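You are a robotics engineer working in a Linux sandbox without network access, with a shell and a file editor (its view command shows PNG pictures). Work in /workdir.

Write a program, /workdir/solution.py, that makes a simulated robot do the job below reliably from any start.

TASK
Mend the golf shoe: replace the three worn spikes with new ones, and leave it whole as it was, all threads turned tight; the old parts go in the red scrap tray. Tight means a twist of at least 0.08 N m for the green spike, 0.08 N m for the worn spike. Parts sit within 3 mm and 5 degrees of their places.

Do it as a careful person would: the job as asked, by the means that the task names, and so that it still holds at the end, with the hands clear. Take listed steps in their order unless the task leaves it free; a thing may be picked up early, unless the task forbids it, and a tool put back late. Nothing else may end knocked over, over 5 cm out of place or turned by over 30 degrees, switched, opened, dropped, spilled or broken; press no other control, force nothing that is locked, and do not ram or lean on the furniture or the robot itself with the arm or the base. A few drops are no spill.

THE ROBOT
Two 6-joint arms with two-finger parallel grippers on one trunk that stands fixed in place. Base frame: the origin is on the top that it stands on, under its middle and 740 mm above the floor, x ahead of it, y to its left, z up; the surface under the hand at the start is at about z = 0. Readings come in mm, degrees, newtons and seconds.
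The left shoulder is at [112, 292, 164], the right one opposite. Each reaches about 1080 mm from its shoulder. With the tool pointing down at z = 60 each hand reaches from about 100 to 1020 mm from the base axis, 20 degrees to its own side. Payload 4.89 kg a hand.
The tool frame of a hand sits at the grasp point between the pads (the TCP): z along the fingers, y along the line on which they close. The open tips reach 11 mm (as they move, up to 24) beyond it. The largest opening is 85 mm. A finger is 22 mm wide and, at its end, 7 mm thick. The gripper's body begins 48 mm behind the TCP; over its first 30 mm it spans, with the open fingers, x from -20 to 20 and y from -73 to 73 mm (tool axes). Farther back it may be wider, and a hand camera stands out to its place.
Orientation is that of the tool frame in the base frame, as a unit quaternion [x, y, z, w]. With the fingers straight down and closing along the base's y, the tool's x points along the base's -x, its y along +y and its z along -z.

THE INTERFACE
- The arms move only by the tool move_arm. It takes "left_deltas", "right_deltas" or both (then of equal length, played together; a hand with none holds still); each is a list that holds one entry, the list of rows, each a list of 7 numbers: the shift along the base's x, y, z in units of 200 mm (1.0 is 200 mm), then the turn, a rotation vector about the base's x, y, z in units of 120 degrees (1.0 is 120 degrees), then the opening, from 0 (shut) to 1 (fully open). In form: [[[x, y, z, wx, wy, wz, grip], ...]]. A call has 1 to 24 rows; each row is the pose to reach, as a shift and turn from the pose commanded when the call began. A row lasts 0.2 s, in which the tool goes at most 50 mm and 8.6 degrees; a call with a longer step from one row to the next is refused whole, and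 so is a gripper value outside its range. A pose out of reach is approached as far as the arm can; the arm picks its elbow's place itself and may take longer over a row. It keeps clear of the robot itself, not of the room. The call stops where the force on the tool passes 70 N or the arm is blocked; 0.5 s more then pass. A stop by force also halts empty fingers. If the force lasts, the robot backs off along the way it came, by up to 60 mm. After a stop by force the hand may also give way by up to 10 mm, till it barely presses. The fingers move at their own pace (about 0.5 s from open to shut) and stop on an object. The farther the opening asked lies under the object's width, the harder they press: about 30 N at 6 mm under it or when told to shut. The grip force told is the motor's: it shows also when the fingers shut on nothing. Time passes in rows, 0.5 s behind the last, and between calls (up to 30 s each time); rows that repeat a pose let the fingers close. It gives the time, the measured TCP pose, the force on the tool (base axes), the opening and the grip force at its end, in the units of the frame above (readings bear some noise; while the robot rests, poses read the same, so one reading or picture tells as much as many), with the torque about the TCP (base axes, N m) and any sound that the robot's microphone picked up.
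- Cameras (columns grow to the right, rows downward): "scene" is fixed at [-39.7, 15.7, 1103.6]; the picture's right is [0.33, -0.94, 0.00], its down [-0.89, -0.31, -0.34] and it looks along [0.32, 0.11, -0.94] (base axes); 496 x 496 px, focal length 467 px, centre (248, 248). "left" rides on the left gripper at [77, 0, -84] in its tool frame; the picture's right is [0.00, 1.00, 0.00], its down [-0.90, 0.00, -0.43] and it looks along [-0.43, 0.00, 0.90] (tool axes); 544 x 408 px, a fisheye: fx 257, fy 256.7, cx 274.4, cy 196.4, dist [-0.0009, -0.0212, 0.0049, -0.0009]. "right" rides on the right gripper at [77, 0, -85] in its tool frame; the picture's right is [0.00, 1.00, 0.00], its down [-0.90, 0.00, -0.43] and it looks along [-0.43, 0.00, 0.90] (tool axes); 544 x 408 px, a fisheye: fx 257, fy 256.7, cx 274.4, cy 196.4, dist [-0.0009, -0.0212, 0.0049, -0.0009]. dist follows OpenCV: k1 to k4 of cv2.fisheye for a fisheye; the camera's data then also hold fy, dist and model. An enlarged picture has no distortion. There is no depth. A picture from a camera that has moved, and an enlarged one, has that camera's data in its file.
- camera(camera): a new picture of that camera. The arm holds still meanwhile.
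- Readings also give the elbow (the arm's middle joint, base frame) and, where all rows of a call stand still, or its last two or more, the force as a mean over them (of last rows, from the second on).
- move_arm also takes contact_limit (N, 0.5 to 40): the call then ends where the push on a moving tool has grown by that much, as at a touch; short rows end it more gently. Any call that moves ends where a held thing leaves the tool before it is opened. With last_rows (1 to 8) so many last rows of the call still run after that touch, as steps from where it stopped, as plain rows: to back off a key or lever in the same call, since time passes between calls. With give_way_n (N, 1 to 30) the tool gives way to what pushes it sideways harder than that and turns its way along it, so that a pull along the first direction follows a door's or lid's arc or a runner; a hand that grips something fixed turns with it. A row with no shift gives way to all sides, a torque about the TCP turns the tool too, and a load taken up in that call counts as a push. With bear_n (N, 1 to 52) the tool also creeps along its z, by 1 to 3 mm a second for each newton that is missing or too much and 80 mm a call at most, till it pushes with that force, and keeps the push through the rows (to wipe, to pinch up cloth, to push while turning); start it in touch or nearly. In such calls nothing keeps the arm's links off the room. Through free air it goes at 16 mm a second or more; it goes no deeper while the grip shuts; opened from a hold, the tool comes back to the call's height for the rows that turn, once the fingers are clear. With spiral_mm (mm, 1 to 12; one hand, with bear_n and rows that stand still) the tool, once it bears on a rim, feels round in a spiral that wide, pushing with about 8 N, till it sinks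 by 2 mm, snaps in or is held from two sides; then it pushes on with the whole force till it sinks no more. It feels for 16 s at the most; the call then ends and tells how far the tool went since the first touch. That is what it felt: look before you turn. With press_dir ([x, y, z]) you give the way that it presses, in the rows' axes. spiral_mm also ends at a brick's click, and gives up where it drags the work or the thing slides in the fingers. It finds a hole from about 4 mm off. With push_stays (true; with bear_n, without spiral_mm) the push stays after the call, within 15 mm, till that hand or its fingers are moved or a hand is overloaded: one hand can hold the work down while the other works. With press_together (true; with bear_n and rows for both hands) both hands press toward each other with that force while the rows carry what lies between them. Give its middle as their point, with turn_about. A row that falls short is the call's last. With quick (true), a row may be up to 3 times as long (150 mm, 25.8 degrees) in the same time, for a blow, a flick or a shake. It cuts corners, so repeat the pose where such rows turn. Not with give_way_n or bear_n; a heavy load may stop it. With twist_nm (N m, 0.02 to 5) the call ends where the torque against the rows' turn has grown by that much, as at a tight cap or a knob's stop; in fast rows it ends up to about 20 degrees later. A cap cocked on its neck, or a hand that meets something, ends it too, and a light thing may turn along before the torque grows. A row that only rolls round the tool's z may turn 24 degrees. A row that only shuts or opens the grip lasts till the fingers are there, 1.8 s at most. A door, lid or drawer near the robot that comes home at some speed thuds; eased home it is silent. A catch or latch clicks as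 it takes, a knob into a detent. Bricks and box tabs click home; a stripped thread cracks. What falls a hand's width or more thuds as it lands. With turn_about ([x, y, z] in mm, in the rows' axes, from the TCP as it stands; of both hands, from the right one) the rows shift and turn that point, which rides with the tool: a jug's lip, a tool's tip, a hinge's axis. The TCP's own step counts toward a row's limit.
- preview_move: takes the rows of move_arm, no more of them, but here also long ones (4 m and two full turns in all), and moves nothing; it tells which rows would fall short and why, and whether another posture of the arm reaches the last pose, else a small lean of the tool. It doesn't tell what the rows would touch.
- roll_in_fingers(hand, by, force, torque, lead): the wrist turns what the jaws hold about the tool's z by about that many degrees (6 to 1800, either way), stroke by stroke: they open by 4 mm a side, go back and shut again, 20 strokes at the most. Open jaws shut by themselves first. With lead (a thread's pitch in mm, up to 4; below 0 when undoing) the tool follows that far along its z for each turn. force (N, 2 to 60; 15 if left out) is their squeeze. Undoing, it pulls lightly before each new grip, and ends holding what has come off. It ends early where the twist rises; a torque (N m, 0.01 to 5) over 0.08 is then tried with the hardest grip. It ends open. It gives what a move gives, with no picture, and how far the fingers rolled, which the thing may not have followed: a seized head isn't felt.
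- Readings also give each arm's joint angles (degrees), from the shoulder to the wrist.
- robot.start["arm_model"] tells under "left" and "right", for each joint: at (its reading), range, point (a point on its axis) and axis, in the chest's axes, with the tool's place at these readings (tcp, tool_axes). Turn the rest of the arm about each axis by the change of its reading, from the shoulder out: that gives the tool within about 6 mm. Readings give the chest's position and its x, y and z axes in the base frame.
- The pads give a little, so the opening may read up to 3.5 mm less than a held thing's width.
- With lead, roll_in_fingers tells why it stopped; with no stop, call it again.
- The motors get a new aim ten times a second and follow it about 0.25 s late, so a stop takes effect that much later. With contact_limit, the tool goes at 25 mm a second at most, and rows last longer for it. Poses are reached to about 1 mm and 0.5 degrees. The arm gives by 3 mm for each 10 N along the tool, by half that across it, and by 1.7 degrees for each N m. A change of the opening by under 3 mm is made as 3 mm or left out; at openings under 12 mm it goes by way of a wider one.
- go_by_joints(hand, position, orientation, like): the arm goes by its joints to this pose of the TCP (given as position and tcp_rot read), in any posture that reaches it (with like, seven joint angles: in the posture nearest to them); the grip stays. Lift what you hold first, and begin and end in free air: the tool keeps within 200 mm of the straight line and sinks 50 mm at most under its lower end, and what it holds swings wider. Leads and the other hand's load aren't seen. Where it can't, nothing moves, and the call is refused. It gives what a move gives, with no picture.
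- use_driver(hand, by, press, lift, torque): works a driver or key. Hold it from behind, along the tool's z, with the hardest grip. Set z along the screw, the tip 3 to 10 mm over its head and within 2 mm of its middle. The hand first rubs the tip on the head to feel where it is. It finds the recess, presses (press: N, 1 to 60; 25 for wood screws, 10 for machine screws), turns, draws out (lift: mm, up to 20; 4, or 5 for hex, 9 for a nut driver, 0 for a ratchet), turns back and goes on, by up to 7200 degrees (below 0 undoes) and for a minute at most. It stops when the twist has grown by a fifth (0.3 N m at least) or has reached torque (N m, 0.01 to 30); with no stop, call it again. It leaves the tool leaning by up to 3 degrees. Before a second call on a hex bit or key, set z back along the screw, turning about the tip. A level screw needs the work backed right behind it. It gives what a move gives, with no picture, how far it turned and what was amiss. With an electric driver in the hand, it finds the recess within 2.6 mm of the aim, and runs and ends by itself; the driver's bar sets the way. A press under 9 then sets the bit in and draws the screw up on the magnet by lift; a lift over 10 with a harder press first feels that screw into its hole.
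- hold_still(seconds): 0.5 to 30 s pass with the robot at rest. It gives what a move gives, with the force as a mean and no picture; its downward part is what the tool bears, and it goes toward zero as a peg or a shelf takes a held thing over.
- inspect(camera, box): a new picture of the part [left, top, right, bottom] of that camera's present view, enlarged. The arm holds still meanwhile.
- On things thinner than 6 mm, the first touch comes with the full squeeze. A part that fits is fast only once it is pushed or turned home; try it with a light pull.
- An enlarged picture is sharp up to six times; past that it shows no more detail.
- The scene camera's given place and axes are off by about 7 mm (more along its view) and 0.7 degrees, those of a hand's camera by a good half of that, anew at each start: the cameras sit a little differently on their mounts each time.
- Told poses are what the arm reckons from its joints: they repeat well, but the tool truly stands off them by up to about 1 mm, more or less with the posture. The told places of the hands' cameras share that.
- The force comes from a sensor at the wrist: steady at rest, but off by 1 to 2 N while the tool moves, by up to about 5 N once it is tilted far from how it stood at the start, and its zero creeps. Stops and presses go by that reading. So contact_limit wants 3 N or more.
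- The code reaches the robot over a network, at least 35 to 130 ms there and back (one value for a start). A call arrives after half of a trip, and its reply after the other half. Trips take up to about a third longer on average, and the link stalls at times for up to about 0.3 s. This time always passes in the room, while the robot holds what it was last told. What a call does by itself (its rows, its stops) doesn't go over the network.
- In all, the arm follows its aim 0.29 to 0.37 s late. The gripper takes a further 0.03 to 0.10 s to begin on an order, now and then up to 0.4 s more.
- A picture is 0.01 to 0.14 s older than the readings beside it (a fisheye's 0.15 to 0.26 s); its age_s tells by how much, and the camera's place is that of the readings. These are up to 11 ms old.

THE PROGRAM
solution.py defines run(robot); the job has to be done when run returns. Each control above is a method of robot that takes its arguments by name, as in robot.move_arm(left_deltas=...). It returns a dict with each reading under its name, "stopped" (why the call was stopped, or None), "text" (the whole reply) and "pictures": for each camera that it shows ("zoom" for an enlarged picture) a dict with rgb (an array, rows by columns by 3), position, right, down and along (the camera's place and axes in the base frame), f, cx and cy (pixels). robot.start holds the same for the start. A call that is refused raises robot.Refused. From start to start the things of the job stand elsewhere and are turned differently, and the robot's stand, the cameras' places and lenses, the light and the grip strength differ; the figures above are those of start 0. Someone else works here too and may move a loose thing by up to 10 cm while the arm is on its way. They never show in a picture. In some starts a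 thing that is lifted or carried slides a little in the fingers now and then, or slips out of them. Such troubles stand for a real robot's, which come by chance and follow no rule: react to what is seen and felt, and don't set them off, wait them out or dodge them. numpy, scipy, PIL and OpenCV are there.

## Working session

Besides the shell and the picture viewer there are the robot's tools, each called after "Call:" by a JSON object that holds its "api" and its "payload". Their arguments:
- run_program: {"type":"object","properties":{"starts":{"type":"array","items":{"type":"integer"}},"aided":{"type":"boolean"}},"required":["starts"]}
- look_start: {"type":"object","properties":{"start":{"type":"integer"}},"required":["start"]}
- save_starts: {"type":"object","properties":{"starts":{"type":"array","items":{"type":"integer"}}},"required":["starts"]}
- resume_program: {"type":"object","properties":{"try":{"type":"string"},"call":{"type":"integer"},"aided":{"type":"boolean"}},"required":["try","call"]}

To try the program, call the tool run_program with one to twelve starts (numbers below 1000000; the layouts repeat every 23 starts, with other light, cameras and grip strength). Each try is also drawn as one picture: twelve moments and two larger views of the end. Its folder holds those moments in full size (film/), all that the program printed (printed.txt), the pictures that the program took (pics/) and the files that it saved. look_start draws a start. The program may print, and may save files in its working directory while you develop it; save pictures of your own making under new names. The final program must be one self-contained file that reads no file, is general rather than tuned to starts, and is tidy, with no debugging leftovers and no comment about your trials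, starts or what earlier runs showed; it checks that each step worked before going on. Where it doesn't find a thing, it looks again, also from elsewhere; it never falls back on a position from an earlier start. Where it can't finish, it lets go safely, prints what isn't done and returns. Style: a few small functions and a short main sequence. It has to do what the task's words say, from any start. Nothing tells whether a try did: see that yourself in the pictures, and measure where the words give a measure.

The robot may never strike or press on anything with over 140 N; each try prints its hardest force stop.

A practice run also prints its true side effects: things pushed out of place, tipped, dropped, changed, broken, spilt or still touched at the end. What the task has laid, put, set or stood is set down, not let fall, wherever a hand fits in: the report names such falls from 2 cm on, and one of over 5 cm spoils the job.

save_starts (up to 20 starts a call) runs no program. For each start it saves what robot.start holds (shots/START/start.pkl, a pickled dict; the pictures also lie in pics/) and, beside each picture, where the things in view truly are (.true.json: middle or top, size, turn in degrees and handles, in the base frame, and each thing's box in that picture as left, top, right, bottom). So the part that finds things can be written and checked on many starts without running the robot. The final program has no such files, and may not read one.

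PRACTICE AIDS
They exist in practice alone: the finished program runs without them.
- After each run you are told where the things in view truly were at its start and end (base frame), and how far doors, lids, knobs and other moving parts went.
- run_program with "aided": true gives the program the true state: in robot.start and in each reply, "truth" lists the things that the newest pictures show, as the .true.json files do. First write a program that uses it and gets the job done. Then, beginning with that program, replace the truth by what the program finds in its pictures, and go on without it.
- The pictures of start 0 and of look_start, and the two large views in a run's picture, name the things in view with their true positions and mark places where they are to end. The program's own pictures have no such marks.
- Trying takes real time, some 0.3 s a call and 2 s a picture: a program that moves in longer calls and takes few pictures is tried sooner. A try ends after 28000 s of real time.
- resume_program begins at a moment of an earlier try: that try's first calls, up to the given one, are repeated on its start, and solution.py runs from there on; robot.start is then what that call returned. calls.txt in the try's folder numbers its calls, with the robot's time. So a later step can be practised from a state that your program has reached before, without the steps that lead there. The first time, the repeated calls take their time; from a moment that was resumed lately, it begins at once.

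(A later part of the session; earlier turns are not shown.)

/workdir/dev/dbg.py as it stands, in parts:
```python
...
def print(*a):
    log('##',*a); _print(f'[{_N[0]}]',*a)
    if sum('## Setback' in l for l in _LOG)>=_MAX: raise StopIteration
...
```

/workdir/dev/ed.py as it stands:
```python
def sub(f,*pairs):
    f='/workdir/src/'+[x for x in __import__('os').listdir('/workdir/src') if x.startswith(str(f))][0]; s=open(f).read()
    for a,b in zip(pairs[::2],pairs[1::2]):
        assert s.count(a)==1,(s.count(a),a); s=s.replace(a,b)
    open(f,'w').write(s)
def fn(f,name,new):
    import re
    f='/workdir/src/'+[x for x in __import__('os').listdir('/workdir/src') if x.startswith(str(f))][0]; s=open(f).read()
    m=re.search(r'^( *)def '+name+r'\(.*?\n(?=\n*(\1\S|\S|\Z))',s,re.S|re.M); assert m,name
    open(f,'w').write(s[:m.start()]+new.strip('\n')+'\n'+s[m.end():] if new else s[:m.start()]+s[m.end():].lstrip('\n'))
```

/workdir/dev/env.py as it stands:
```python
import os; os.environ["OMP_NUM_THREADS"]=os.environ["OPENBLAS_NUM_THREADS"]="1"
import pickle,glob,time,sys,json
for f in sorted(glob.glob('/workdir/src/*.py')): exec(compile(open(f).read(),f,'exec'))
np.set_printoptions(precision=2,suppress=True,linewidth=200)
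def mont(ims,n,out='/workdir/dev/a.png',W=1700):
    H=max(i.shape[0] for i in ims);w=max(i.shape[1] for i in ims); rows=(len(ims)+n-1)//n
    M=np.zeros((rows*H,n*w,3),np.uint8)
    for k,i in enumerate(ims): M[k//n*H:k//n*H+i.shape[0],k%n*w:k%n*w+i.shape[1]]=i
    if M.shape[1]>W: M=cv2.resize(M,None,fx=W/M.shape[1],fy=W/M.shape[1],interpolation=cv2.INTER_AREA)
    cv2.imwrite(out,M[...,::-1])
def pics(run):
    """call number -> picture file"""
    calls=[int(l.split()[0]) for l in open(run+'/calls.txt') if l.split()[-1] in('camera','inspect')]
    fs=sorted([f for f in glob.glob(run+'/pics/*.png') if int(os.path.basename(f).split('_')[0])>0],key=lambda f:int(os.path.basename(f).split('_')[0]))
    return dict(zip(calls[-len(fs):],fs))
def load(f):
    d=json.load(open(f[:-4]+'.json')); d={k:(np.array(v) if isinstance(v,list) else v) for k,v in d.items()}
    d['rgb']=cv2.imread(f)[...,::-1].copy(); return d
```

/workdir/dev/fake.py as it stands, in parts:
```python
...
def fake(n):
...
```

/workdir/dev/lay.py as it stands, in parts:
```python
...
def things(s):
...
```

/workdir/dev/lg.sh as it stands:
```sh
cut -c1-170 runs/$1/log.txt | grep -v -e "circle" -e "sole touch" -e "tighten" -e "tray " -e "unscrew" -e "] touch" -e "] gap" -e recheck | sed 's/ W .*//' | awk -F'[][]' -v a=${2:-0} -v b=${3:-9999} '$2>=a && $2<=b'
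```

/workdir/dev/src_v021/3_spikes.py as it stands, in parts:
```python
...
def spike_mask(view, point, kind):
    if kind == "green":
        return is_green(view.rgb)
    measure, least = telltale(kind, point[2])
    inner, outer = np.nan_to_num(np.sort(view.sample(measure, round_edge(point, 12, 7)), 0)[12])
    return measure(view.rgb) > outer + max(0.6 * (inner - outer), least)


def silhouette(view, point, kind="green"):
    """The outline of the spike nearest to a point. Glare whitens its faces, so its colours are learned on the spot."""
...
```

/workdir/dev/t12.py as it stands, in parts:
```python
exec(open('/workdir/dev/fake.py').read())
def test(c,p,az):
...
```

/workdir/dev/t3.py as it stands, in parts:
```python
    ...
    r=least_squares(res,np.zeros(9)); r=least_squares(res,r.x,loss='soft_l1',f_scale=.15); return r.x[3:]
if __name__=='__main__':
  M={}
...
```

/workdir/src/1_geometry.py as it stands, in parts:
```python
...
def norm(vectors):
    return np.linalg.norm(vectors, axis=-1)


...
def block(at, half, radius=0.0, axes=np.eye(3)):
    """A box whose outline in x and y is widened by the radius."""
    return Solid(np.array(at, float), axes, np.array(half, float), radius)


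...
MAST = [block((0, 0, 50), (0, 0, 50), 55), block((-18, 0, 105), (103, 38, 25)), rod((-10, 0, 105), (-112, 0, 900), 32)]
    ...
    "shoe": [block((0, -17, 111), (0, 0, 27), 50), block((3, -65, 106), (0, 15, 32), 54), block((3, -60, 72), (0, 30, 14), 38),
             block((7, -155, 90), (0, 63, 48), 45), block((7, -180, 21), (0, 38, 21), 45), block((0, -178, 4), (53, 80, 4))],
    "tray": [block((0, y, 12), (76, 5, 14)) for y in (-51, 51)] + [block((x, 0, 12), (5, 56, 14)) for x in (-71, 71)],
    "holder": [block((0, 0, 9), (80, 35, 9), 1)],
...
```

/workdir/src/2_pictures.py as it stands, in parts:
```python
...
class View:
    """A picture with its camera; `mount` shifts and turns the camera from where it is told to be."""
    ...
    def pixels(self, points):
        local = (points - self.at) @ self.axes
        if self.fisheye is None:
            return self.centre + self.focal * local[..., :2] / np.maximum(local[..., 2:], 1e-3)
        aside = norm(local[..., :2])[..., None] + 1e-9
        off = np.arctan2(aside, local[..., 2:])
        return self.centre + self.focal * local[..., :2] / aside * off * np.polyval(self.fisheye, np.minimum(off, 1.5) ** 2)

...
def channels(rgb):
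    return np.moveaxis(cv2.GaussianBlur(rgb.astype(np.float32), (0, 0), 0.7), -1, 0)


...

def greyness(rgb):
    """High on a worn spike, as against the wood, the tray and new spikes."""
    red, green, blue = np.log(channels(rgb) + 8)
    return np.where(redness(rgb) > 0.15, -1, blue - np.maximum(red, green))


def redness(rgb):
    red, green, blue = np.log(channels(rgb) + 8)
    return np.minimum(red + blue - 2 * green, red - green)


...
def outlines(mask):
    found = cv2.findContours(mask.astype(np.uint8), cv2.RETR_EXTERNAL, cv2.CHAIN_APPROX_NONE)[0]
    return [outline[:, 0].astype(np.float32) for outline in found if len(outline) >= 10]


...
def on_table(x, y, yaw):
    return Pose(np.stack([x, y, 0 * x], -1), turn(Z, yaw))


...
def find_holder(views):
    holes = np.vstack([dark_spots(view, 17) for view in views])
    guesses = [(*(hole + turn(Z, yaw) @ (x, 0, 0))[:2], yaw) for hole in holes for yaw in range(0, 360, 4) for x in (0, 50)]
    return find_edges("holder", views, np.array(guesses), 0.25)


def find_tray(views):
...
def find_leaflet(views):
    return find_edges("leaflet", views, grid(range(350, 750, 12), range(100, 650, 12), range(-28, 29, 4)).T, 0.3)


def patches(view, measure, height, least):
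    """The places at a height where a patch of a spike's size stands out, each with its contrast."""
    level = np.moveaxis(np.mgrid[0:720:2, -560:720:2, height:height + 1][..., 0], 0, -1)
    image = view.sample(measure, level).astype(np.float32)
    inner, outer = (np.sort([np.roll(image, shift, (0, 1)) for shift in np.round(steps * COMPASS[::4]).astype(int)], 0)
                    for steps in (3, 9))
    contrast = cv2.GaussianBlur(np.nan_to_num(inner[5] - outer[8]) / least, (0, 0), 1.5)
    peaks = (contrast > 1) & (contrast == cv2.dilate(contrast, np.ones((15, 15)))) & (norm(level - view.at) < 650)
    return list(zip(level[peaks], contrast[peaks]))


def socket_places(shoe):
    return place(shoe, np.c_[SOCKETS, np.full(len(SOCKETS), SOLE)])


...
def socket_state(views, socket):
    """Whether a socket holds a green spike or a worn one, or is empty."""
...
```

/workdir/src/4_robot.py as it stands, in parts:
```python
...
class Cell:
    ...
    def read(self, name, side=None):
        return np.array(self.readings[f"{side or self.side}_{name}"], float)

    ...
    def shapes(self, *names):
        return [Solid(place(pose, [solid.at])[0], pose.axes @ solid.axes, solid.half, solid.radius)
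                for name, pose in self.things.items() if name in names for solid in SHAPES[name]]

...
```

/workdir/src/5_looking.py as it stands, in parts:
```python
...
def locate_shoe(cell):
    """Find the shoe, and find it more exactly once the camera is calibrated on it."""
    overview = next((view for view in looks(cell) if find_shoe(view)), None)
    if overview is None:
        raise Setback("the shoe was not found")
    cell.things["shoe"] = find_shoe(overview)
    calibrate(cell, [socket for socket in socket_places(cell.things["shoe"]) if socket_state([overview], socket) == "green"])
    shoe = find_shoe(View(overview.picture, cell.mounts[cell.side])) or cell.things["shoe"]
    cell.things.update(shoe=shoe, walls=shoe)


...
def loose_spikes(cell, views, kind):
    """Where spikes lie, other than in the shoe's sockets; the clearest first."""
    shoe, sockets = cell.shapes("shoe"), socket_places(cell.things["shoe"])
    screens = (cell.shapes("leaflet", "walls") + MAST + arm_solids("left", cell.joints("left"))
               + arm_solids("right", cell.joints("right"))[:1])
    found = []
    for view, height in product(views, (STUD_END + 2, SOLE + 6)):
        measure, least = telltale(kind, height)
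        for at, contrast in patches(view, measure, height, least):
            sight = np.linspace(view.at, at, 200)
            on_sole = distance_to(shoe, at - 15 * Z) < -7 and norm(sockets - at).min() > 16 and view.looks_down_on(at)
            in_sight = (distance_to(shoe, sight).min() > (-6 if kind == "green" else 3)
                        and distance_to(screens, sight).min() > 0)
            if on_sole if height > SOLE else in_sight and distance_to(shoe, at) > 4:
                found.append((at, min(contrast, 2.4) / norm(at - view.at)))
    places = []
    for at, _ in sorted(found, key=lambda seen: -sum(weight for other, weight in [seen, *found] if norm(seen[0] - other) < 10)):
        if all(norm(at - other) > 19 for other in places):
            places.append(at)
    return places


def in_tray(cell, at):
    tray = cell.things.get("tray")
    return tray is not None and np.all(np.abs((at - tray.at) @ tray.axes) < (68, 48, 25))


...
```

```bash
cd /workdir && cat dev/show.py dev/sv.py; sh dev/lg.sh 033_start107 150 700 | grep -v -e insert -e "] held" -e sunk
```

```text
exec(open('/workdir/dev/env.py').read())
ims=[]
for a in sys.argv[1:]:
    if 'start' in a: P=pics(glob.glob('runs/'+a)[-1] if '*' in a else 'runs/'+a); continue
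    n,*d=a.split(':'); n=min(P,key=lambda k:abs(k-int(n)+.1)); v=View(load(P[n])); im=v.rgb.copy()
    if d:
        o=silhouette(v,v.at+v.rays(np.array([272.,272]))*float(d[0]),*d[1:])
        for p in ([] if o is None else o): cv2.circle(im,tuple(p.astype(int)),2,(255,0,255),-1)
    cv2.putText(im,str(n),(5,25),0,.9,(255,255,0),2); ims.append(im)
mont(ims,min(5,len(ims)),W=min(1700,380*len(ims)))
exec(open('/workdir/dev/env.py').read())
P=pics('runs/'+sys.argv[1]); a,b=map(int,sys.argv[2:4]); ims=[]
for n in P:
    if a<=n<=b:
        v=View(load(P[n])); im=v.rgb.copy()
        if len(sys.argv)>4: cv2.circle(im,tuple(v.pixels(np.array(eval(sys.argv[4]),float)).astype(int)),14,(255,0,255),1)
        cv2.putText(im,str(n),(5,25),0,.9,(255,255,0),2); ims.append(im)
mont(ims,min(5,len(ims)),W=1800)
[159] survey 4 ggeegge [] G [296. 226.   9.] [170. 478.   9.] [156. 160.   9.] W
[166] measured [296.8 228.    7.2] tilt 0.65 miss 0.10
[171] grasp [ 7.  -0.  19.3] pitch 40.00 skew 0.00 tilt 39.57
[179] carry [302. 256.  57.] [302. 256. 200.] [357. 149. 168.] [405.  66.  53.]
[186] put down [420.  40.   0.] lean -40.00 tilt 0.00 drop 0.14
[205] survey 4 ggeegge [] G [420.  38.   9.] [156. 160.   9.] [170. 478.   9.] W
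[212] measured [420.   39.4   6.9] tilt 0.18 miss 0.14
[214] grasp [ 0.  -0.  21.8] pitch 0.00 skew 0.00 tilt 0.18
[221] carry [419.  39.  68.] [419.  39. 138.] [258. 115. 202.]
[225] STOP stopped in row 6 (right hand): the held thing left the tool; [307.3, 98.3, 183.9]
[225] ## Setback: the spike slipped out of the fingers
[240] survey 4 ggeegge [] G [288.  90.   9.] [170. 478.   9.] [156. 160.   9.] W
[248] measured [289.1  85.9  11.1] tilt 152.92 miss 0.17
[252] grasp [-7.   0.  19.3] pitch 140.00 skew 0.00 tilt 66.68
[260] carry [335.  92.  43.] [494.  -3. 107.] [455.  20.  53.]
[265] put down [420.  40.   0.] lean -40.00 tilt 100.00 drop 3.97
[286] survey 4 ggeegge [] G [440.  26.   9.] [170. 478.   9.] [156. 160.   9.] W
[293] measured [441.4  25.9   7.5] tilt 26.35 miss 0.18
[295] grasp [-4.   0.  21.8] pitch 0.00 skew 0.00 tilt 26.35
[303] carry [463.  22.  64.] [262. 115. 202.]
[356] survey 4 ggeggge [] G [156. 160.   9.] [170. 478.   9.] W
[364] measured [156.5 160.8   6.8] tilt 0.39 miss 0.08
[368] grasp [ 7.   0.  19.8] pitch 30.00 skew 0.00 tilt 30.32
[376] carry [137. 169.  63.] [105. 183. 123.] [137. 169. 200.] [372. 103. 188.] [409.  38.  58.]
[382] STOP stopped in row 16 (right hand): the held thing left the tool [368.4, 104.4, 187.9]
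[382] ## Setback: the spike slipped out of the fingers
[405] survey 6 ggeggge [] G [170. 478.   9.] [270. 178.   9.] W
[412] measured [169.9 476.6   9.9] tilt 54.60 miss 0.13
[413] PREVIEW right hand would fall short: row 14 (row 14: the arm would meet the robot's body; short by 29.0 mm and 0.0 degrees; no clear posture reaches the last pose f
[414] PREVIEW right hand would fall short: row 24 (row 24: the arm would meet the robot's body; short by 26.0 mm and 0.0 degrees; no clear posture reaches the last pose f
[415] PREVIEW right hand would fall short: row 19 (row 19: the arm would meet the robot's body; short by 16.0 mm and 0.0 degrees; no clear posture reaches the last pose f
[416] PREVIEW right hand would fall short: row 24 (row 24: the arm would meet the robot's body; short by 16.0 mm and 2.0 degrees; no clear posture reaches the last pose f
[417] PREVIEW right hand would fall short: row 13 (row 13: the arm would meet the robot's body; short by 32.0 mm and 0.0 degrees; no clear posture reaches the last pose f
[418] PREVIEW right hand would fall short: row 24 (row 24: the arm would meet the robot's body; short by 32.0 mm and 0.0 degrees; no clear posture reaches the last pose f
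[419] PREVIEW right hand would fall short: row 7, 8, 9 (row 7: the arm would meet the robot's body; short by 9.0 mm and 3.0 degrees; no clear posture reaches the last pos
[420] PREVIEW right hand would fall short: row 23, 24 (row 23: the arm would meet the robot's body; short by 10.0 mm and 8.0 degrees; no clear posture reaches the last po
[420] ## Setback: there is no free way to the place
[443] survey 6 ggeggge [] G [170. 478.   9.] [264. 178.   9.] W
[451] measured [262.4 179.7   7.1] tilt 0.82 miss 0.14
[456] grasp [-7.   0.  19.3] pitch 66.31 skew -6.52 tilt 65.79
[463] carry [306. 166.  39.] [382. -79. 413.] [472. -30.  76.] [442.  22.  41.]
[472] put down [420.  60.   0.] lean 60.00 tilt 8.95 drop 0.00
[491] survey 4 ggeggge [] G [418.  58.   9.] [170. 478.   9.] W
[498] measured [419.7  58.7   7.3] tilt 0.48 miss 0.11
[500] grasp [-0.  -0.  21.8] pitch 0.00 skew 0.00 tilt 0.48
[508] carry [419.  59.  68.] [419.  58. 138.] [215.  -7. 202.]
[560] survey 4 ggegggg [] G [170. 478.   9.] W
[569] measured [170.1 476.9   9.7] tilt 53.94 miss 0.20
[570] PREVIEW right hand would fall short: row 16 (row 16: the arm would meet the robot's body; short by 25.0 mm and 0.0 degrees; no clear posture reaches the last pose f
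[571] PREVIEW right hand would fall short: row 14 (row 14: the arm would meet the robot's body; short by 25.0 mm and 0.0 degrees; no clear posture reaches the last pose f
[572] PREVIEW right hand would fall short: row 12 (row 12: the arm would meet the robot's body; short by 15.0 mm and 0.0 degrees; no clear posture reaches the last pose f
[573] PREVIEW right hand would fall short: row 20 (row 20: the arm would meet the robot's body; short by 15.0 mm and 0.0 degrees; no clear posture reaches the last pose f
[574] PREVIEW right hand would fall short: row 15 (row 15: the arm would meet the robot's body; short by 28.0 mm and 0.0 degrees; no clear posture reaches the last pose f
[575] PREVIEW right hand would fall short: row 23 (row 23: the arm would meet the robot's body; short by 29.0 mm and 0.0 degrees; no clear posture reaches the last pose f
[576] PREVIEW right hand would fall short: row 13 (row 13: the arm would meet the robot's body; short by 36.0 mm and 1.0 degrees; no clear posture reaches the last pose f
[577] PREVIEW right hand would fall short: row 21 (row 21: the arm would meet the robot's body; short by 36.0 mm and 1.0 degrees; no clear posture reaches the last pose f
[577] ## Setback: there is no free way to the place
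[593] survey 4 ggegggg [] G [170. 478.   9.] W
[614] calibration 6 [ 3.1 -2.2  4.9 -0.1 -0.4 -0.5 -0.2  0.7 -0.1] 0.09
[622] measured [169.5 477.3   9.5] tilt 55.82 miss 0.22
[626] grasp [-4.   0.  21.8] pitch 0.00 skew 0.00 tilt 55.82
[634] carry [169. 523.  51.] [169. 581.  90.] [297. 362.  64.]
[635] PREVIEW left hand would fall short: row 24 (row 24: the arm would meet the robot's body; short by 6.0 mm and 1.0 degrees; no clear posture reaches the last pose fro
[635] carry [169. 523.  51.] [169. 581.  90.] [296. 360.  64.]
[636] PREVIEW left hand would fall short: row 24 (row 24: the arm would meet the robot's body; short by 6.0 mm and 1.0 degrees; no clear posture reaches the last pose fro
[636] carry [169. 523.  51.] [169. 581.  90.] [298. 363.  64.]
[637] PREVIEW left hand would fall short: row 24 (row 24: the arm would meet the robot's body; short by 6.0 mm and 1.0 degrees; no clear posture reaches the last pose fro
[637] carry [169. 523.  51.] [169. 581.  90.] [302. 357.  64.]
[644] put down [300. 360.   0.] lean 0.00 tilt 0.00 drop 0.00
[669] survey 4 ggegggg [] G [300. 358.   9.] W
[676] measured [299.9 359.6   6.8] tilt 0.97 miss 0.18
[678] grasp [ 0.   0.  21.8] pitch 0.00 skew 0.00 tilt 0.97
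[686] carry [301. 358.  68.] [302. 357. 138.] [202. 166. 202.]
```

```bash
cd /workdir && grep -e inspect runs/033_start109/calls.txt | awk '$1>236 && $1<312 || $1>980' ; cat > dev/sw.py <<'E'
exec(open('/workdir/dev/env.py').read())
def log(*a): pass
P=pics('runs/'+sys.argv[1]); m=np.array(eval(sys.argv[2])); ims=[]
for a in sys.argv[3:]:
    if '(' in a: p=np.array(eval(a),float); continue
    v=View(load(P[int(a)]),m); im=v.rgb.copy(); o=silhouette(v,p,'worn'); raw=im.copy()
    mk=spike_mask(v,p,'worn')
    for c in outlines(mk): 
        for q in c: im[int(q[1]),int(q[0])]=(0,255,255)
    for q in ([] if o is None else o): cv2.circle(im,tuple(q.astype(int)),2,(255,0,255),-1)
    cv2.putText(im,a,(125,145),0,.9,(255,255,0),2); s=np.s_[110:430,110:430]; ims.append(np.vstack([raw[s],im[s]]))
mont(ims,len(ims),W=1900)
E
python3 dev/sw.py 033_start109 "[4.6,1.8,-0.5,0,-0.3,0.4]" "(306,118,9)" $(grep -e inspect runs/033_start109/calls.txt | awk '$1>236 && $1<250 || $1>980 && $1<990 {print $1}') "(332,-16,9)" 304
```

```text
242 660.8 s inspect
245 665.9 s inspect
248 671.5 s inspect
301 802.9 s inspect
304 807.1 s inspect
308 814.3 s inspect
986 2537.4 s inspect
989 2542.6 s inspect
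992 2548.5 s inspect
```

View /workdir/dev/a.png

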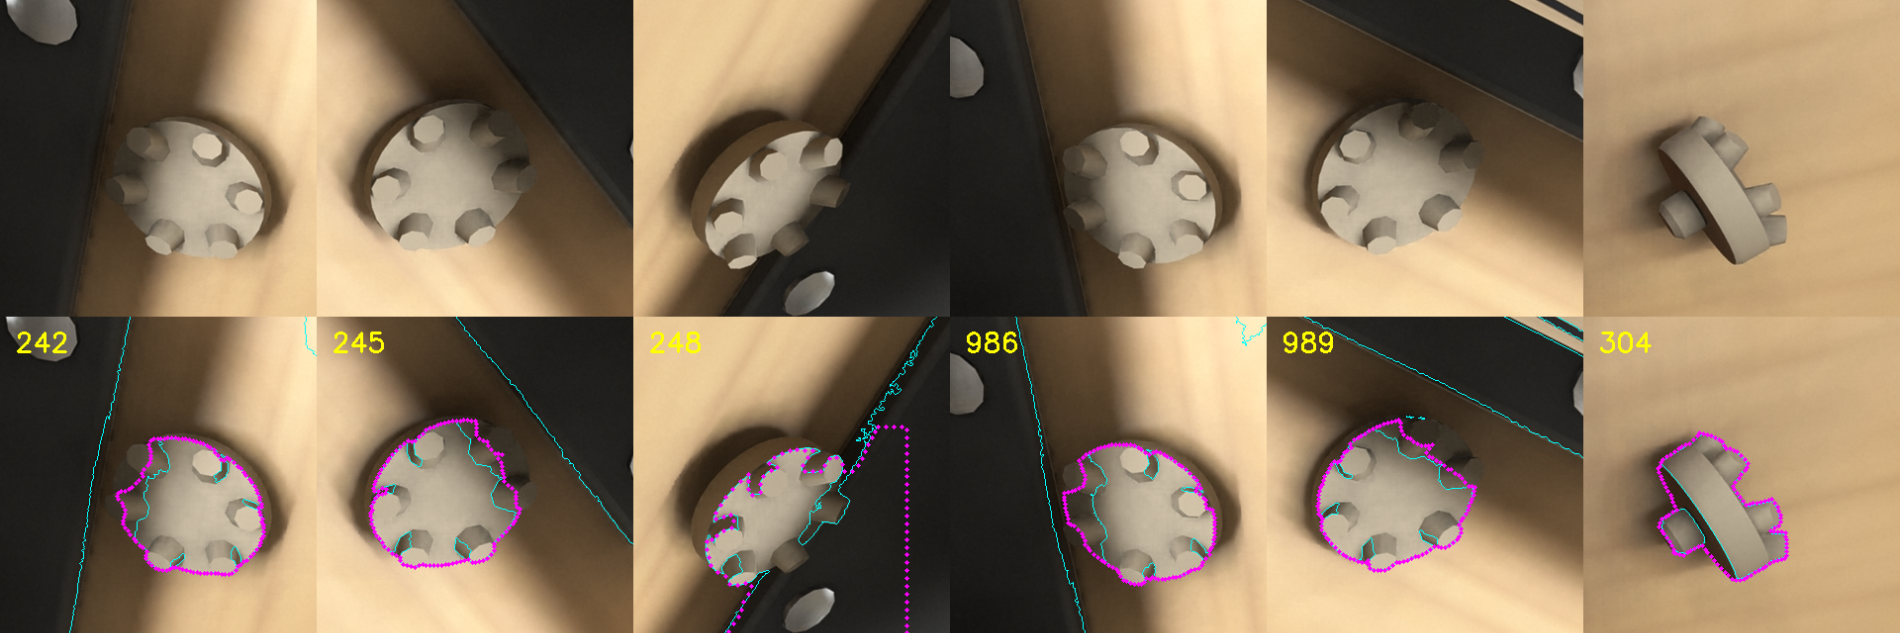

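```bash
cd /workdir && cat > dev/st.py <<'E'
exec(open('/workdir/dev/fake.py').read())
def replay(run,a,b,m,toe):
    P=pics('runs/'+run); views=[View(load(P[n]),np.array(m)) for n in P if a<=n<=b and 'zoom' not in P[n]]
    c=fake(0); c.things={}; c.things['shoe']=c.things['walls']=on_table(*np.array([*toe,0.]))
    seen = {"tray": find_tray(views), "holder": find_holder(views), "leaflet": find_leaflet(views)}
    c.things.update({k:v for k,v in seen.items() if v})
    return c,views
if __name__=='__main__':
    c,views=replay(sys.argv[1],int(sys.argv[2]),int(sys.argv[3]),eval(sys.argv[4]),eval(sys.argv[5]))
    print(c.things['tray'].at); W=loose_spikes(c,views,'worn'); print([(w,in_tray(c,w)) for w in W]); ims=[]
    for v in views:
        im=v.rgb.copy(); pp=patches(v,greyness,9,0.1); print(v.at,[(p[:2].tolist(),round(float(k),1)) for p,k in pp if min(norm(p-w) for w in W)<15])
        for p,k in pp: cv2.circle(im,tuple(v.pixels(p).astype(int)),12,(255,0,255),1)
        ims.append(im)
    mont(ims,4,W=1900)
E
python3 dev/st.py 033_start109 993 1030 "[4.6,1.8,-0.5,0,-0.3,0.4]" "(228,266)"
```

```text
[ 309.3  -119.68    0.  ]
[(array([ 324., -120.,    9.]), np.True_), (array([ 310., -142.,    9.]), np.True_), (array([304., 116.,   9.]), np.False_), (array([254., -96.,   9.]), np.False_), (array([ 324., -160.,    9.]), np.True_), (array([ 266., -150.,    9.]), np.True_)]
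[167.14  27.99 426.52] [([310, -144], 6.0), ([324, -120], 6.4)]
[239.14 216.86 424.37] [([310, -144], 6.4), ([324, -122], 6.9)]
[286.34 225.73 424.75] [([304, 118], 1.4)]
[ 286.47 -190.15  383.01] [([304, 114], 1.7), ([310, -142], 6.9), ([324, -120], 7.2)]
[151.5  231.4  419.64] [([310, -146], 5.6), ([324, -122], 6.4)]
[398.69  -7.1  430.14] [([304, 116], 1.1), ([310, -142], 6.9), ([324, -120], 7.2)]
[ 190.36 -174.11  421.05] [([306, 126], 1.3), ([312, -142], 6.7), ([324, -122], 7.1)]
[452.93 278.66 184.27] [([304, 116], 1.1)]
[ -9.26 210.32 180.47] [([254, -96], 2.4), ([266, -150], 1.8), ([324, -160], 5.0)]
```

View /workdir/dev/a.png

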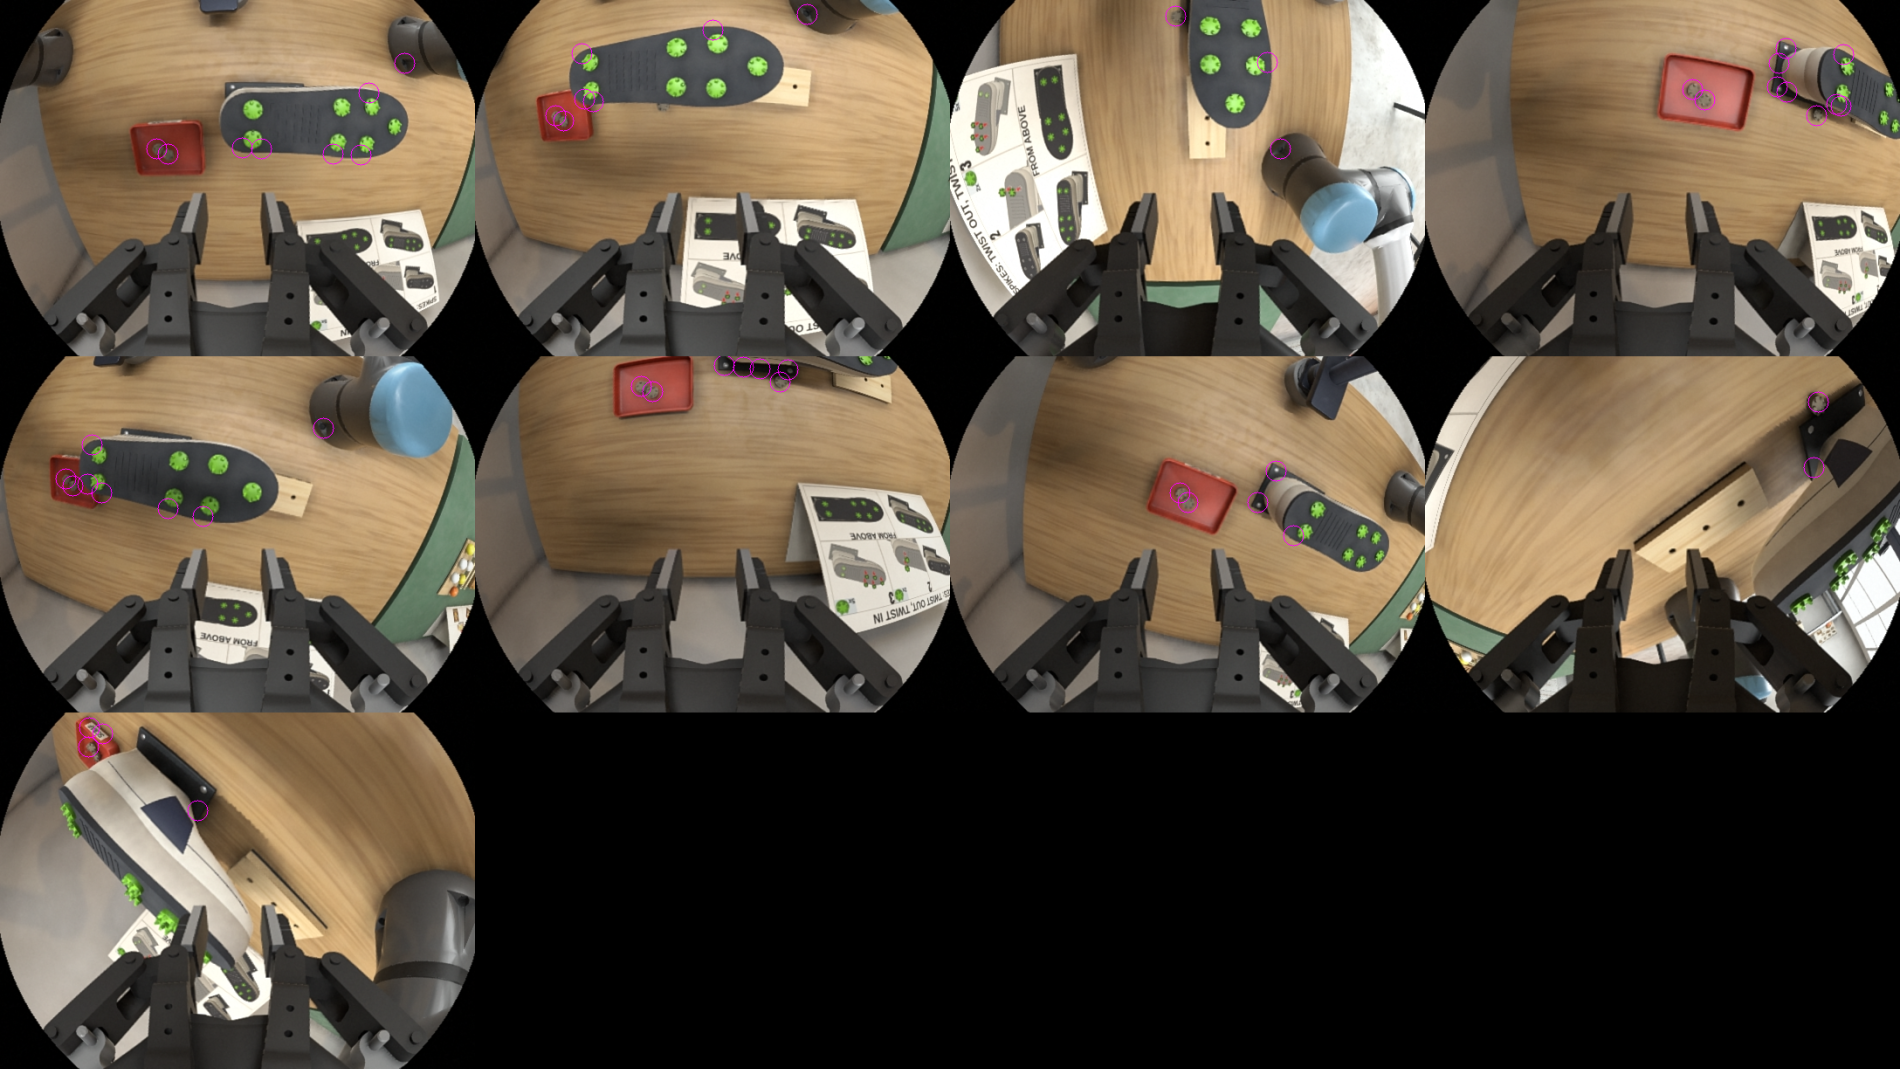

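```bash
cd /workdir && cat > dev/t13.py <<'E'
__name__='x'; exec(open('/workdir/dev/st.py').read())
import re
TOE={100:(228,216),101:(228,216),102:(178,216),103:(228,216),104:(228,166),105:(228,116),106:(178,166),107:(228,216),108:(228,66),109:(228,266),110:(178,166),111:(228,216)}
for s in map(int,sys.argv[1:]):
    run=f'033_start{s}'; L=open(f'runs/{run}/log.txt').read(); P=pics('runs/'+run)
    m=[float(x) for x in re.search(r'calibration \d \[(.*?)\]',L).group(1).split()[:6]]
    S=re.findall(r'\[(\d+)\] survey (\d+)',L); c=None
    for n,k in (S if s!=109 else S[::2]):
        ns=[i for i in P if i<=int(n) and 'zoom' not in P[i]][-int(k):]
        if c is None: c,views=replay(run,ns[0],ns[-1],m,TOE[s])
        else: views=[View(load(P[i]),np.array(m)) for i in ns]
        W=loose_spikes(c,views,'worn')
        print(s,n,k,''.join(socket_state(views,x)[0] for x in socket_places(c.things['shoe'])),sum(in_tray(c,w) for w in W),*[(w.tolist(),[round(float(k),1) for v in views for p,k in patches(v,greyness,9,.1) if norm(p-w)<12]) for w in W if not in_tray(c,w)],flush=True)
E
python3 - <<'E'
import sys; sys.path.insert(0,'dev')
from ed import *
fn(2,'greyness','''
def greyness(rgb):
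    """High on a worn spike, as against the wood, the tray, new spikes and black things."""
    red, green, blue = np.log(channels(rgb) + 8)
    black = green < np.percentile(green, 80) - 1.25
    return np.where((redness(rgb) > 0.15) | black, -1, blue - np.maximum(red, green))
''')
sub(2,'''    peaks = (contrast > 1) & (contrast == cv2.dilate(contrast, np.ones((15, 15)))) & (norm(level - view.at) < 650)
''','''    near = norm(level - view.at) < min(650, 2.2 * (view.at[2] - height))
    peaks = (contrast > 1) & (contrast == cv2.dilate(contrast, np.ones((15, 15)))) & near
''')
sub(5,'cell.shapes("leaflet", "walls") + MAST','cell.shapes("leaflet", "walls", "tray") + MAST',
'cell.things.update(shoe=shoe, walls=shoe)','cell.things.update(shoe=shoe, plate=shoe, walls=shoe)')
sub(1,''', block((0, -178, 4), (53, 80, 4))],
''','''],
    "plate": [block((0, -178, 4), (53, 80, 4))],
''')
E
(python3 dev/t13.py 109 100 101 102 103 > dev/o1.txt & python3 dev/t13.py 104 105 106 107 108 110 111 > dev/o2.txt; wait); cat dev/o1.txt dev/o2.txt | awk '{n=gsub(/w/,"w",$4); if (n+$5!=3 || NF>5) print}'; cat dev/o1.txt dev/o2.txt | wc -l
python3 dev/sw.py 033_start109 "[4.6,1.8,-0.5,0,-0.3,0.4]" "(306,118,9)" 242 245 248 989 992 "(332,-16,9)" 308
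```

```text
109 43 4 ggwwggw 0 ([274.0, 4.0, 9.0], [3.4]) ([198.0, 10.0, 9.0], [1.1])
109 166 11 ggeeggw 0 ([300.0, 118.0, 9.0], [1.7, 1.9, 1.3, 1.6, 3.4]) ([186.0, 142.0, 9.0], [3.1]) ([274.0, 4.0, 9.0], [3.4, 3.1]) ([330.0, -16.0, 9.0], [1.7, 1.8, 1.0]) ([198.0, 12.0, 9.0], [1.3, 1.2])
109 297 11 ggeegge 1 ([300.0, 118.0, 9.0], [1.7, 1.9, 1.3, 1.4, 3.2]) ([186.0, 140.0, 9.0], [3.1]) ([274.0, 4.0, 9.0], [3.4, 2.6, 2.8]) ([332.0, -16.0, 9.0], [1.7, 1.8, 1.0]) ([198.0, 10.0, 9.0], [1.5, 1.2])
109 437 10 ggeegge 2 ([300.0, 118.0, 9.0], [1.8, 1.9, 1.4, 1.8, 2.9]) ([184.0, 138.0, 9.0], [4.2]) ([184.0, 112.0, 9.0], [3.2]) ([274.0, 4.0, 9.0], [3.4, 2.8]) ([184.0, 60.0, 9.0], [3.7]) ([188.0, 20.0, 9.0], [4.4]) ([202.0, 6.0, 9.0], [1.2, 1.2])
109 614 12 ggeggge 2 ([300.0, 118.0, 9.0], [1.7, 1.9, 1.4, 1.9, 3.0]) ([186.0, 140.0, 9.0], [3.0]) ([274.0, 4.0, 9.0], [3.4, 3.0]) ([200.0, 10.0, 9.0], [1.2, 1.3, 1.2])
109 799 12 gggggge 2 ([300.0, 118.0, 9.0], [1.7, 1.9, 1.3, 1.1, 1.9, 3.4]) ([186.0, 140.0, 9.0], [3.3]) ([272.0, 4.0, 9.0], [3.2, 2.9, 3.0]) ([198.0, 12.0, 9.0], [1.0, 1.4, 1.1])
109 982 12 ggggggg 2 ([300.0, 118.0, 9.0], [1.7, 2.0, 1.3, 1.9, 3.3]) ([184.0, 140.0, 9.0], [2.6]) ([274.0, 4.0, 9.0], [3.5, 2.9, 3.2]) ([200.0, 10.0, 9.0], [1.1, 1.3, 1.1])
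100 44 4 ggwwggw 0 ([272.0, -46.0, 9.0], [3.4]) ([198.0, -40.0, 9.0], [1.2])
100 85 4 ggewggw 1 ([272.0, -46.0, 9.0], [3.2]) ([198.0, -40.0, 9.0], [1.5])
100 124 4 ggeeggw 2 ([274.0, -46.0, 9.0], [3.2]) ([198.0, -40.0, 9.0], [1.2])
100 160 4 ggeegge 3 ([272.0, -46.0, 9.0], [3.3]) ([200.0, -40.0, 9.0], [1.6])
100 231 4 ggeggge 3 ([272.0, -46.0, 9.0], [3.1]) ([198.0, -40.0, 9.0], [1.7])
100 271 4 ggeggge 3 ([272.0, -46.0, 9.0], [3.4]) ([198.0, -40.0, 9.0], [1.6])
100 339 4 gggggge 3 ([272.0, -46.0, 9.0], [3.3]) ([198.0, -40.0, 9.0], [1.3])
100 369 4 gggggge 3 ([272.0, -46.0, 9.0], [3.4]) ([198.0, -40.0, 9.0], [1.3])
100 417 4 gggggge 3 ([274.0, -46.0, 9.0], [3.3]) ([200.0, -42.0, 9.0], [1.2])
100 487 4 ggggggg 3 ([272.0, -46.0, 9.0], [3.3]) ([198.0, -40.0, 9.0], [1.3])
101 44 4 ggwwggw 0 ([274.0, -44.0, 9.0], [2.8])
101 85 4 ggewggw 1 ([274.0, -44.0, 9.0], [2.5]) ([192.0, -36.0, 9.0], [1.6, 1.8])
101 121 4 ggeeggw 2 ([274.0, -44.0, 9.0], [2.6]) ([192.0, -36.0, 9.0], [1.4])
101 157 4 ggeegge 3 ([274.0, -44.0, 9.0], [2.5]) ([192.0, -36.0, 9.0], [1.4, 1.7])
101 202 4 ggeegge 3 ([274.0, -44.0, 9.0], [2.5])
101 274 4 gggegge 3 ([196.0, -38.0, 9.0], [1.6, 1.8]) ([274.0, -44.0, 9.0], [2.4])
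101 345 4 gggggge 3 ([272.0, -44.0, 9.0], [2.7]) ([192.0, -36.0, 9.0], [1.4, 1.8])
101 416 4 ggggggg 3 ([272.0, -44.0, 9.0], [2.7])
102 41 4 ggwwggw 0 ([224.0, -46.0, 9.0], [3.2]) ([148.0, -38.0, 9.0], [2.5])
102 81 4 ggewggw 1 ([224.0, -46.0, 9.0], [3.1]) ([148.0, -38.0, 9.0], [2.5])
102 118 4 ggeeggw 2 ([224.0, -46.0, 9.0], [3.1]) ([148.0, -40.0, 9.0], [2.4])
102 151 4 ggeegge 3 ([224.0, -46.0, 9.0], [3.1]) ([150.0, -40.0, 9.0], [2.9])
102 218 4 ggeeggg 3 ([226.0, -44.0, 9.0], [2.9]) ([150.0, -40.0, 9.0], [3.0])
102 253 4 ggeeggg 3 ([224.0, -46.0, 9.0], [2.9]) ([150.0, -42.0, 9.0], [1.8, 3.2])
102 293 4 ggeeggg 3 ([224.0, -46.0, 9.0], [3.0]) ([148.0, -38.0, 9.0], [2.7])
102 341 4 ggeeggg 3 ([224.0, -46.0, 9.0], [3.1]) ([148.0, -38.0, 9.0], [2.7])
102 410 4 ggegggg 3 ([224.0, -46.0, 9.0], [2.9])
102 472 4 ggggggg 3 ([224.0, -46.0, 9.0], [3.0]) ([150.0, -40.0, 9.0], [2.8])
103 43 4 ggwwggw 0 ([274.0, -44.0, 9.0], [2.9]) ([198.0, -40.0, 9.0], [1.7])
103 84 4 ggewggw 1 ([198.0, -40.0, 9.0], [1.5, 2.3]) ([274.0, -44.0, 9.0], [2.8])
103 124 4 ggeeggw 2 ([198.0, -38.0, 9.0], [1.2, 2.3]) ([274.0, -44.0, 9.0], [2.8])
103 161 4 ggeegge 3 ([272.0, -44.0, 9.0], [2.7]) ([198.0, -40.0, 9.0], [1.7])
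103 233 4 ggeggge 3 ([272.0, -46.0, 9.0], [2.9]) ([198.0, -40.0, 9.0], [2.1])
103 302 4 gggggge 3 ([272.0, -46.0, 9.0], [2.9]) ([198.0, -40.0, 9.0], [2.1])
103 347 4 gggggge 3 ([272.0, -46.0, 9.0], [2.8]) ([198.0, -40.0, 9.0], [2.5])
103 418 4 ggggggg 3 ([272.0, -46.0, 9.0], [2.9]) ([198.0, -40.0, 9.0], [1.7])
104 44 4 ggwwggw 0 ([272.0, -94.0, 9.0], [2.6]) ([196.0, -88.0, 9.0], [2.2])
104 82 4 ggewggw 1 ([274.0, -94.0, 9.0], [2.6]) ([198.0, -90.0, 9.0], [2.4])
104 119 4 ggeeggw 2 ([274.0, -94.0, 9.0], [2.4]) ([198.0, -92.0, 9.0], [2.6])
104 156 4 ggeegge 3 ([272.0, -96.0, 9.0], [2.5]) ([198.0, -88.0, 9.0], [2.5])
104 199 4 ggeegge 3 ([274.0, -94.0, 9.0], [2.4]) ([198.0, -90.0, 9.0], [2.6])
104 269 4 gggegge 3 ([198.0, -92.0, 9.0], [2.6]) ([274.0, -94.0, 9.0], [2.3])
104 339 4 gggggge 3 ([274.0, -94.0, 9.0], [2.5]) ([198.0, -90.0, 9.0], [2.7])
104 412 4 ggggggg 3 ([272.0, -94.0, 9.0], [2.5]) ([198.0, -90.0, 9.0], [2.7])
105 44 4 ggwwggw 0 ([274.0, -142.0, 9.0], [2.5]) ([198.0, -140.0, 9.0], [2.8])
105 83 4 ggewggw 1 ([274.0, -142.0, 9.0], [2.6])
105 121 4 ggeeggw 2 ([274.0, -142.0, 9.0], [2.5])
105 158 4 ggeegge 3 ([272.0, -142.0, 9.0], [2.5])
105 229 4 ggeggge 3 ([274.0, -142.0, 9.0], [2.5]) ([198.0, -144.0, 9.0], [1.6])
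105 296 4 ggegggg 3 ([274.0, -142.0, 9.0], [2.3])
105 367 4 ggggggg 3 ([272.0, -144.0, 9.0], [2.4]) ([200.0, -144.0, 9.0], [2.6])
106 40 4 ggwwggw 0 ([224.0, -94.0, 9.0], [2.6]) ([146.0, -90.0, 9.0], [2.7])
106 79 4 ggewggw 1 ([224.0, -94.0, 9.0], [2.6]) ([146.0, -90.0, 9.0], [2.6])
106 118 4 ggeeggw 2 ([224.0, -94.0, 9.0], [2.6]) ([148.0, -90.0, 9.0], [2.6])
106 155 4 ggeegge 3 ([224.0, -96.0, 9.0], [2.5])
106 226 4 gggegge 3 ([224.0, -94.0, 9.0], [2.5]) ([152.0, -92.0, 9.0], [1.8])
106 300 4 gggggge 3 ([224.0, -94.0, 9.0], [2.4])
106 345 4 gggggge 3 ([224.0, -94.0, 9.0], [2.6]) ([148.0, -90.0, 9.0], [2.6])
106 416 4 ggggggg 3 ([224.0, -94.0, 9.0], [2.4])
107 44 4 ggwwggw 0 ([272.0, -44.0, 9.0], [2.9])
107 83 4 ggewggw 1 ([274.0, -44.0, 9.0], [2.8]) ([192.0, -28.0, 9.0], [1.5, 2.0])
107 123 4 ggeeggw 2 ([272.0, -44.0, 9.0], [3.0])
107 159 4 ggeegge 3 ([272.0, -44.0, 9.0], [2.9]) ([192.0, -38.0, 9.0], [1.2])
107 205 4 ggeegge 3 ([272.0, -44.0, 9.0], [2.9]) ([192.0, -38.0, 9.0], [1.0])
107 240 4 ggeegge 3 ([274.0, -44.0, 9.0], [2.7]) ([192.0, -28.0, 9.0], [2.0])
107 286 4 ggeegge 3 ([272.0, -46.0, 9.0], [3.0])
107 356 4 ggeggge 3 ([274.0, -44.0, 9.0], [2.9]) ([192.0, -38.0, 9.0], [1.0])
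107 405 6 ggeggge 3 ([272.0, -46.0, 9.0], [2.8, 2.6]) ([192.0, -36.0, 9.0], [1.7])
107 443 6 ggeggge 3 ([274.0, -44.0, 9.0], [2.8])
107 491 4 ggeggge 3 ([196.0, -38.0, 9.0], [1.7, 2.1]) ([274.0, -44.0, 9.0], [2.8])
107 560 4 ggegggg 3 ([272.0, -46.0, 9.0], [3.0]) ([306.0, -88.0, 9.0], [2.3]) ([192.0, -36.0, 9.0], [1.7])
107 593 4 ggegggg 3 ([272.0, -46.0, 9.0], [2.9]) ([192.0, -36.0, 9.0], [1.7, 1.9])
107 669 4 ggegggg 3 ([274.0, -44.0, 9.0], [2.8])
107 740 4 ggggggg 3 ([272.0, -46.0, 9.0], [3.1])
108 83 4 ggewggw 1 ([274.0, -192.0, 9.0], [1.8])
108 122 4 ggeeggw 2 ([274.0, -192.0, 9.0], [2.2])
108 158 4 ggeegge 3 ([280.0, -190.0, 9.0], [1.6])
108 227 4 gggegge 3 ([274.0, -192.0, 9.0], [2.2])
108 302 4 gggggge 3 ([278.0, -190.0, 9.0], [1.8])
108 358 4 ggggggg 3 ([274.0, -194.0, 9.0], [2.1])
110 39 4 ggwwggw 0 ([224.0, -94.0, 9.0], [2.5]) ([148.0, -90.0, 9.0], [3.0])
110 78 4 ggewggw 1 ([224.0, -94.0, 9.0], [2.8]) ([148.0, -90.0, 9.0], [3.0])
110 117 4 ggeeggw 2 ([224.0, -94.0, 9.0], [2.3])
110 153 4 ggeegge 3 ([224.0, -94.0, 9.0], [2.4])
110 223 4 gggegge 3 ([224.0, -94.0, 9.0], [2.5])
110 261 4 gggegge 3 ([224.0, -94.0, 9.0], [2.7]) ([150.0, -92.0, 9.0], [3.0])
110 335 4 gggggge 3 ([224.0, -94.0, 9.0], [2.5])
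110 380 4 gggggge 3 ([224.0, -94.0, 9.0], [2.6]) ([152.0, -94.0, 9.0], [2.9])
110 420 4 gggggge 3 ([224.0, -94.0, 9.0], [2.4]) ([162.0, -96.0, 9.0], [1.5])
110 462 4 gggggge 3 ([224.0, -94.0, 9.0], [2.6]) ([152.0, -92.0, 9.0], [2.9])
110 533 4 ggggggg 3 ([224.0, -94.0, 9.0], [2.7]) ([148.0, -90.0, 9.0], [2.9])
111 44 4 ggwwggw 0 ([274.0, -44.0, 9.0], [3.0]) ([196.0, -38.0, 9.0], [1.9])
111 82 4 ggewggw 1 ([196.0, -36.0, 9.0], [1.5, 2.3]) ([274.0, -44.0, 9.0], [3.0])
111 120 4 ggeeggw 2 ([274.0, -44.0, 9.0], [2.9]) ([198.0, -38.0, 9.0], [2.5])
111 154 4 ggeegge 3 ([198.0, -38.0, 9.0], [1.4, 2.1]) ([274.0, -44.0, 9.0], [3.1])
111 186 4 ggeegge 3 ([198.0, -38.0, 9.0], [1.4, 2.3]) ([274.0, -44.0, 9.0], [2.9])
111 257 4 gggegge 3 ([274.0, -44.0, 9.0], [3.0]) ([198.0, -38.0, 9.0], [2.4])
111 309 4 gggegge 3 ([198.0, -38.0, 9.0], [1.5, 2.0]) ([274.0, -44.0, 9.0], [2.9])
111 379 4 gggggge 3 ([274.0, -44.0, 9.0], [3.1])
111 453 4 ggggggg 3 ([274.0, -44.0, 9.0], [2.9]) ([198.0, -38.0, 9.0], [1.0, 1.8])
108
```

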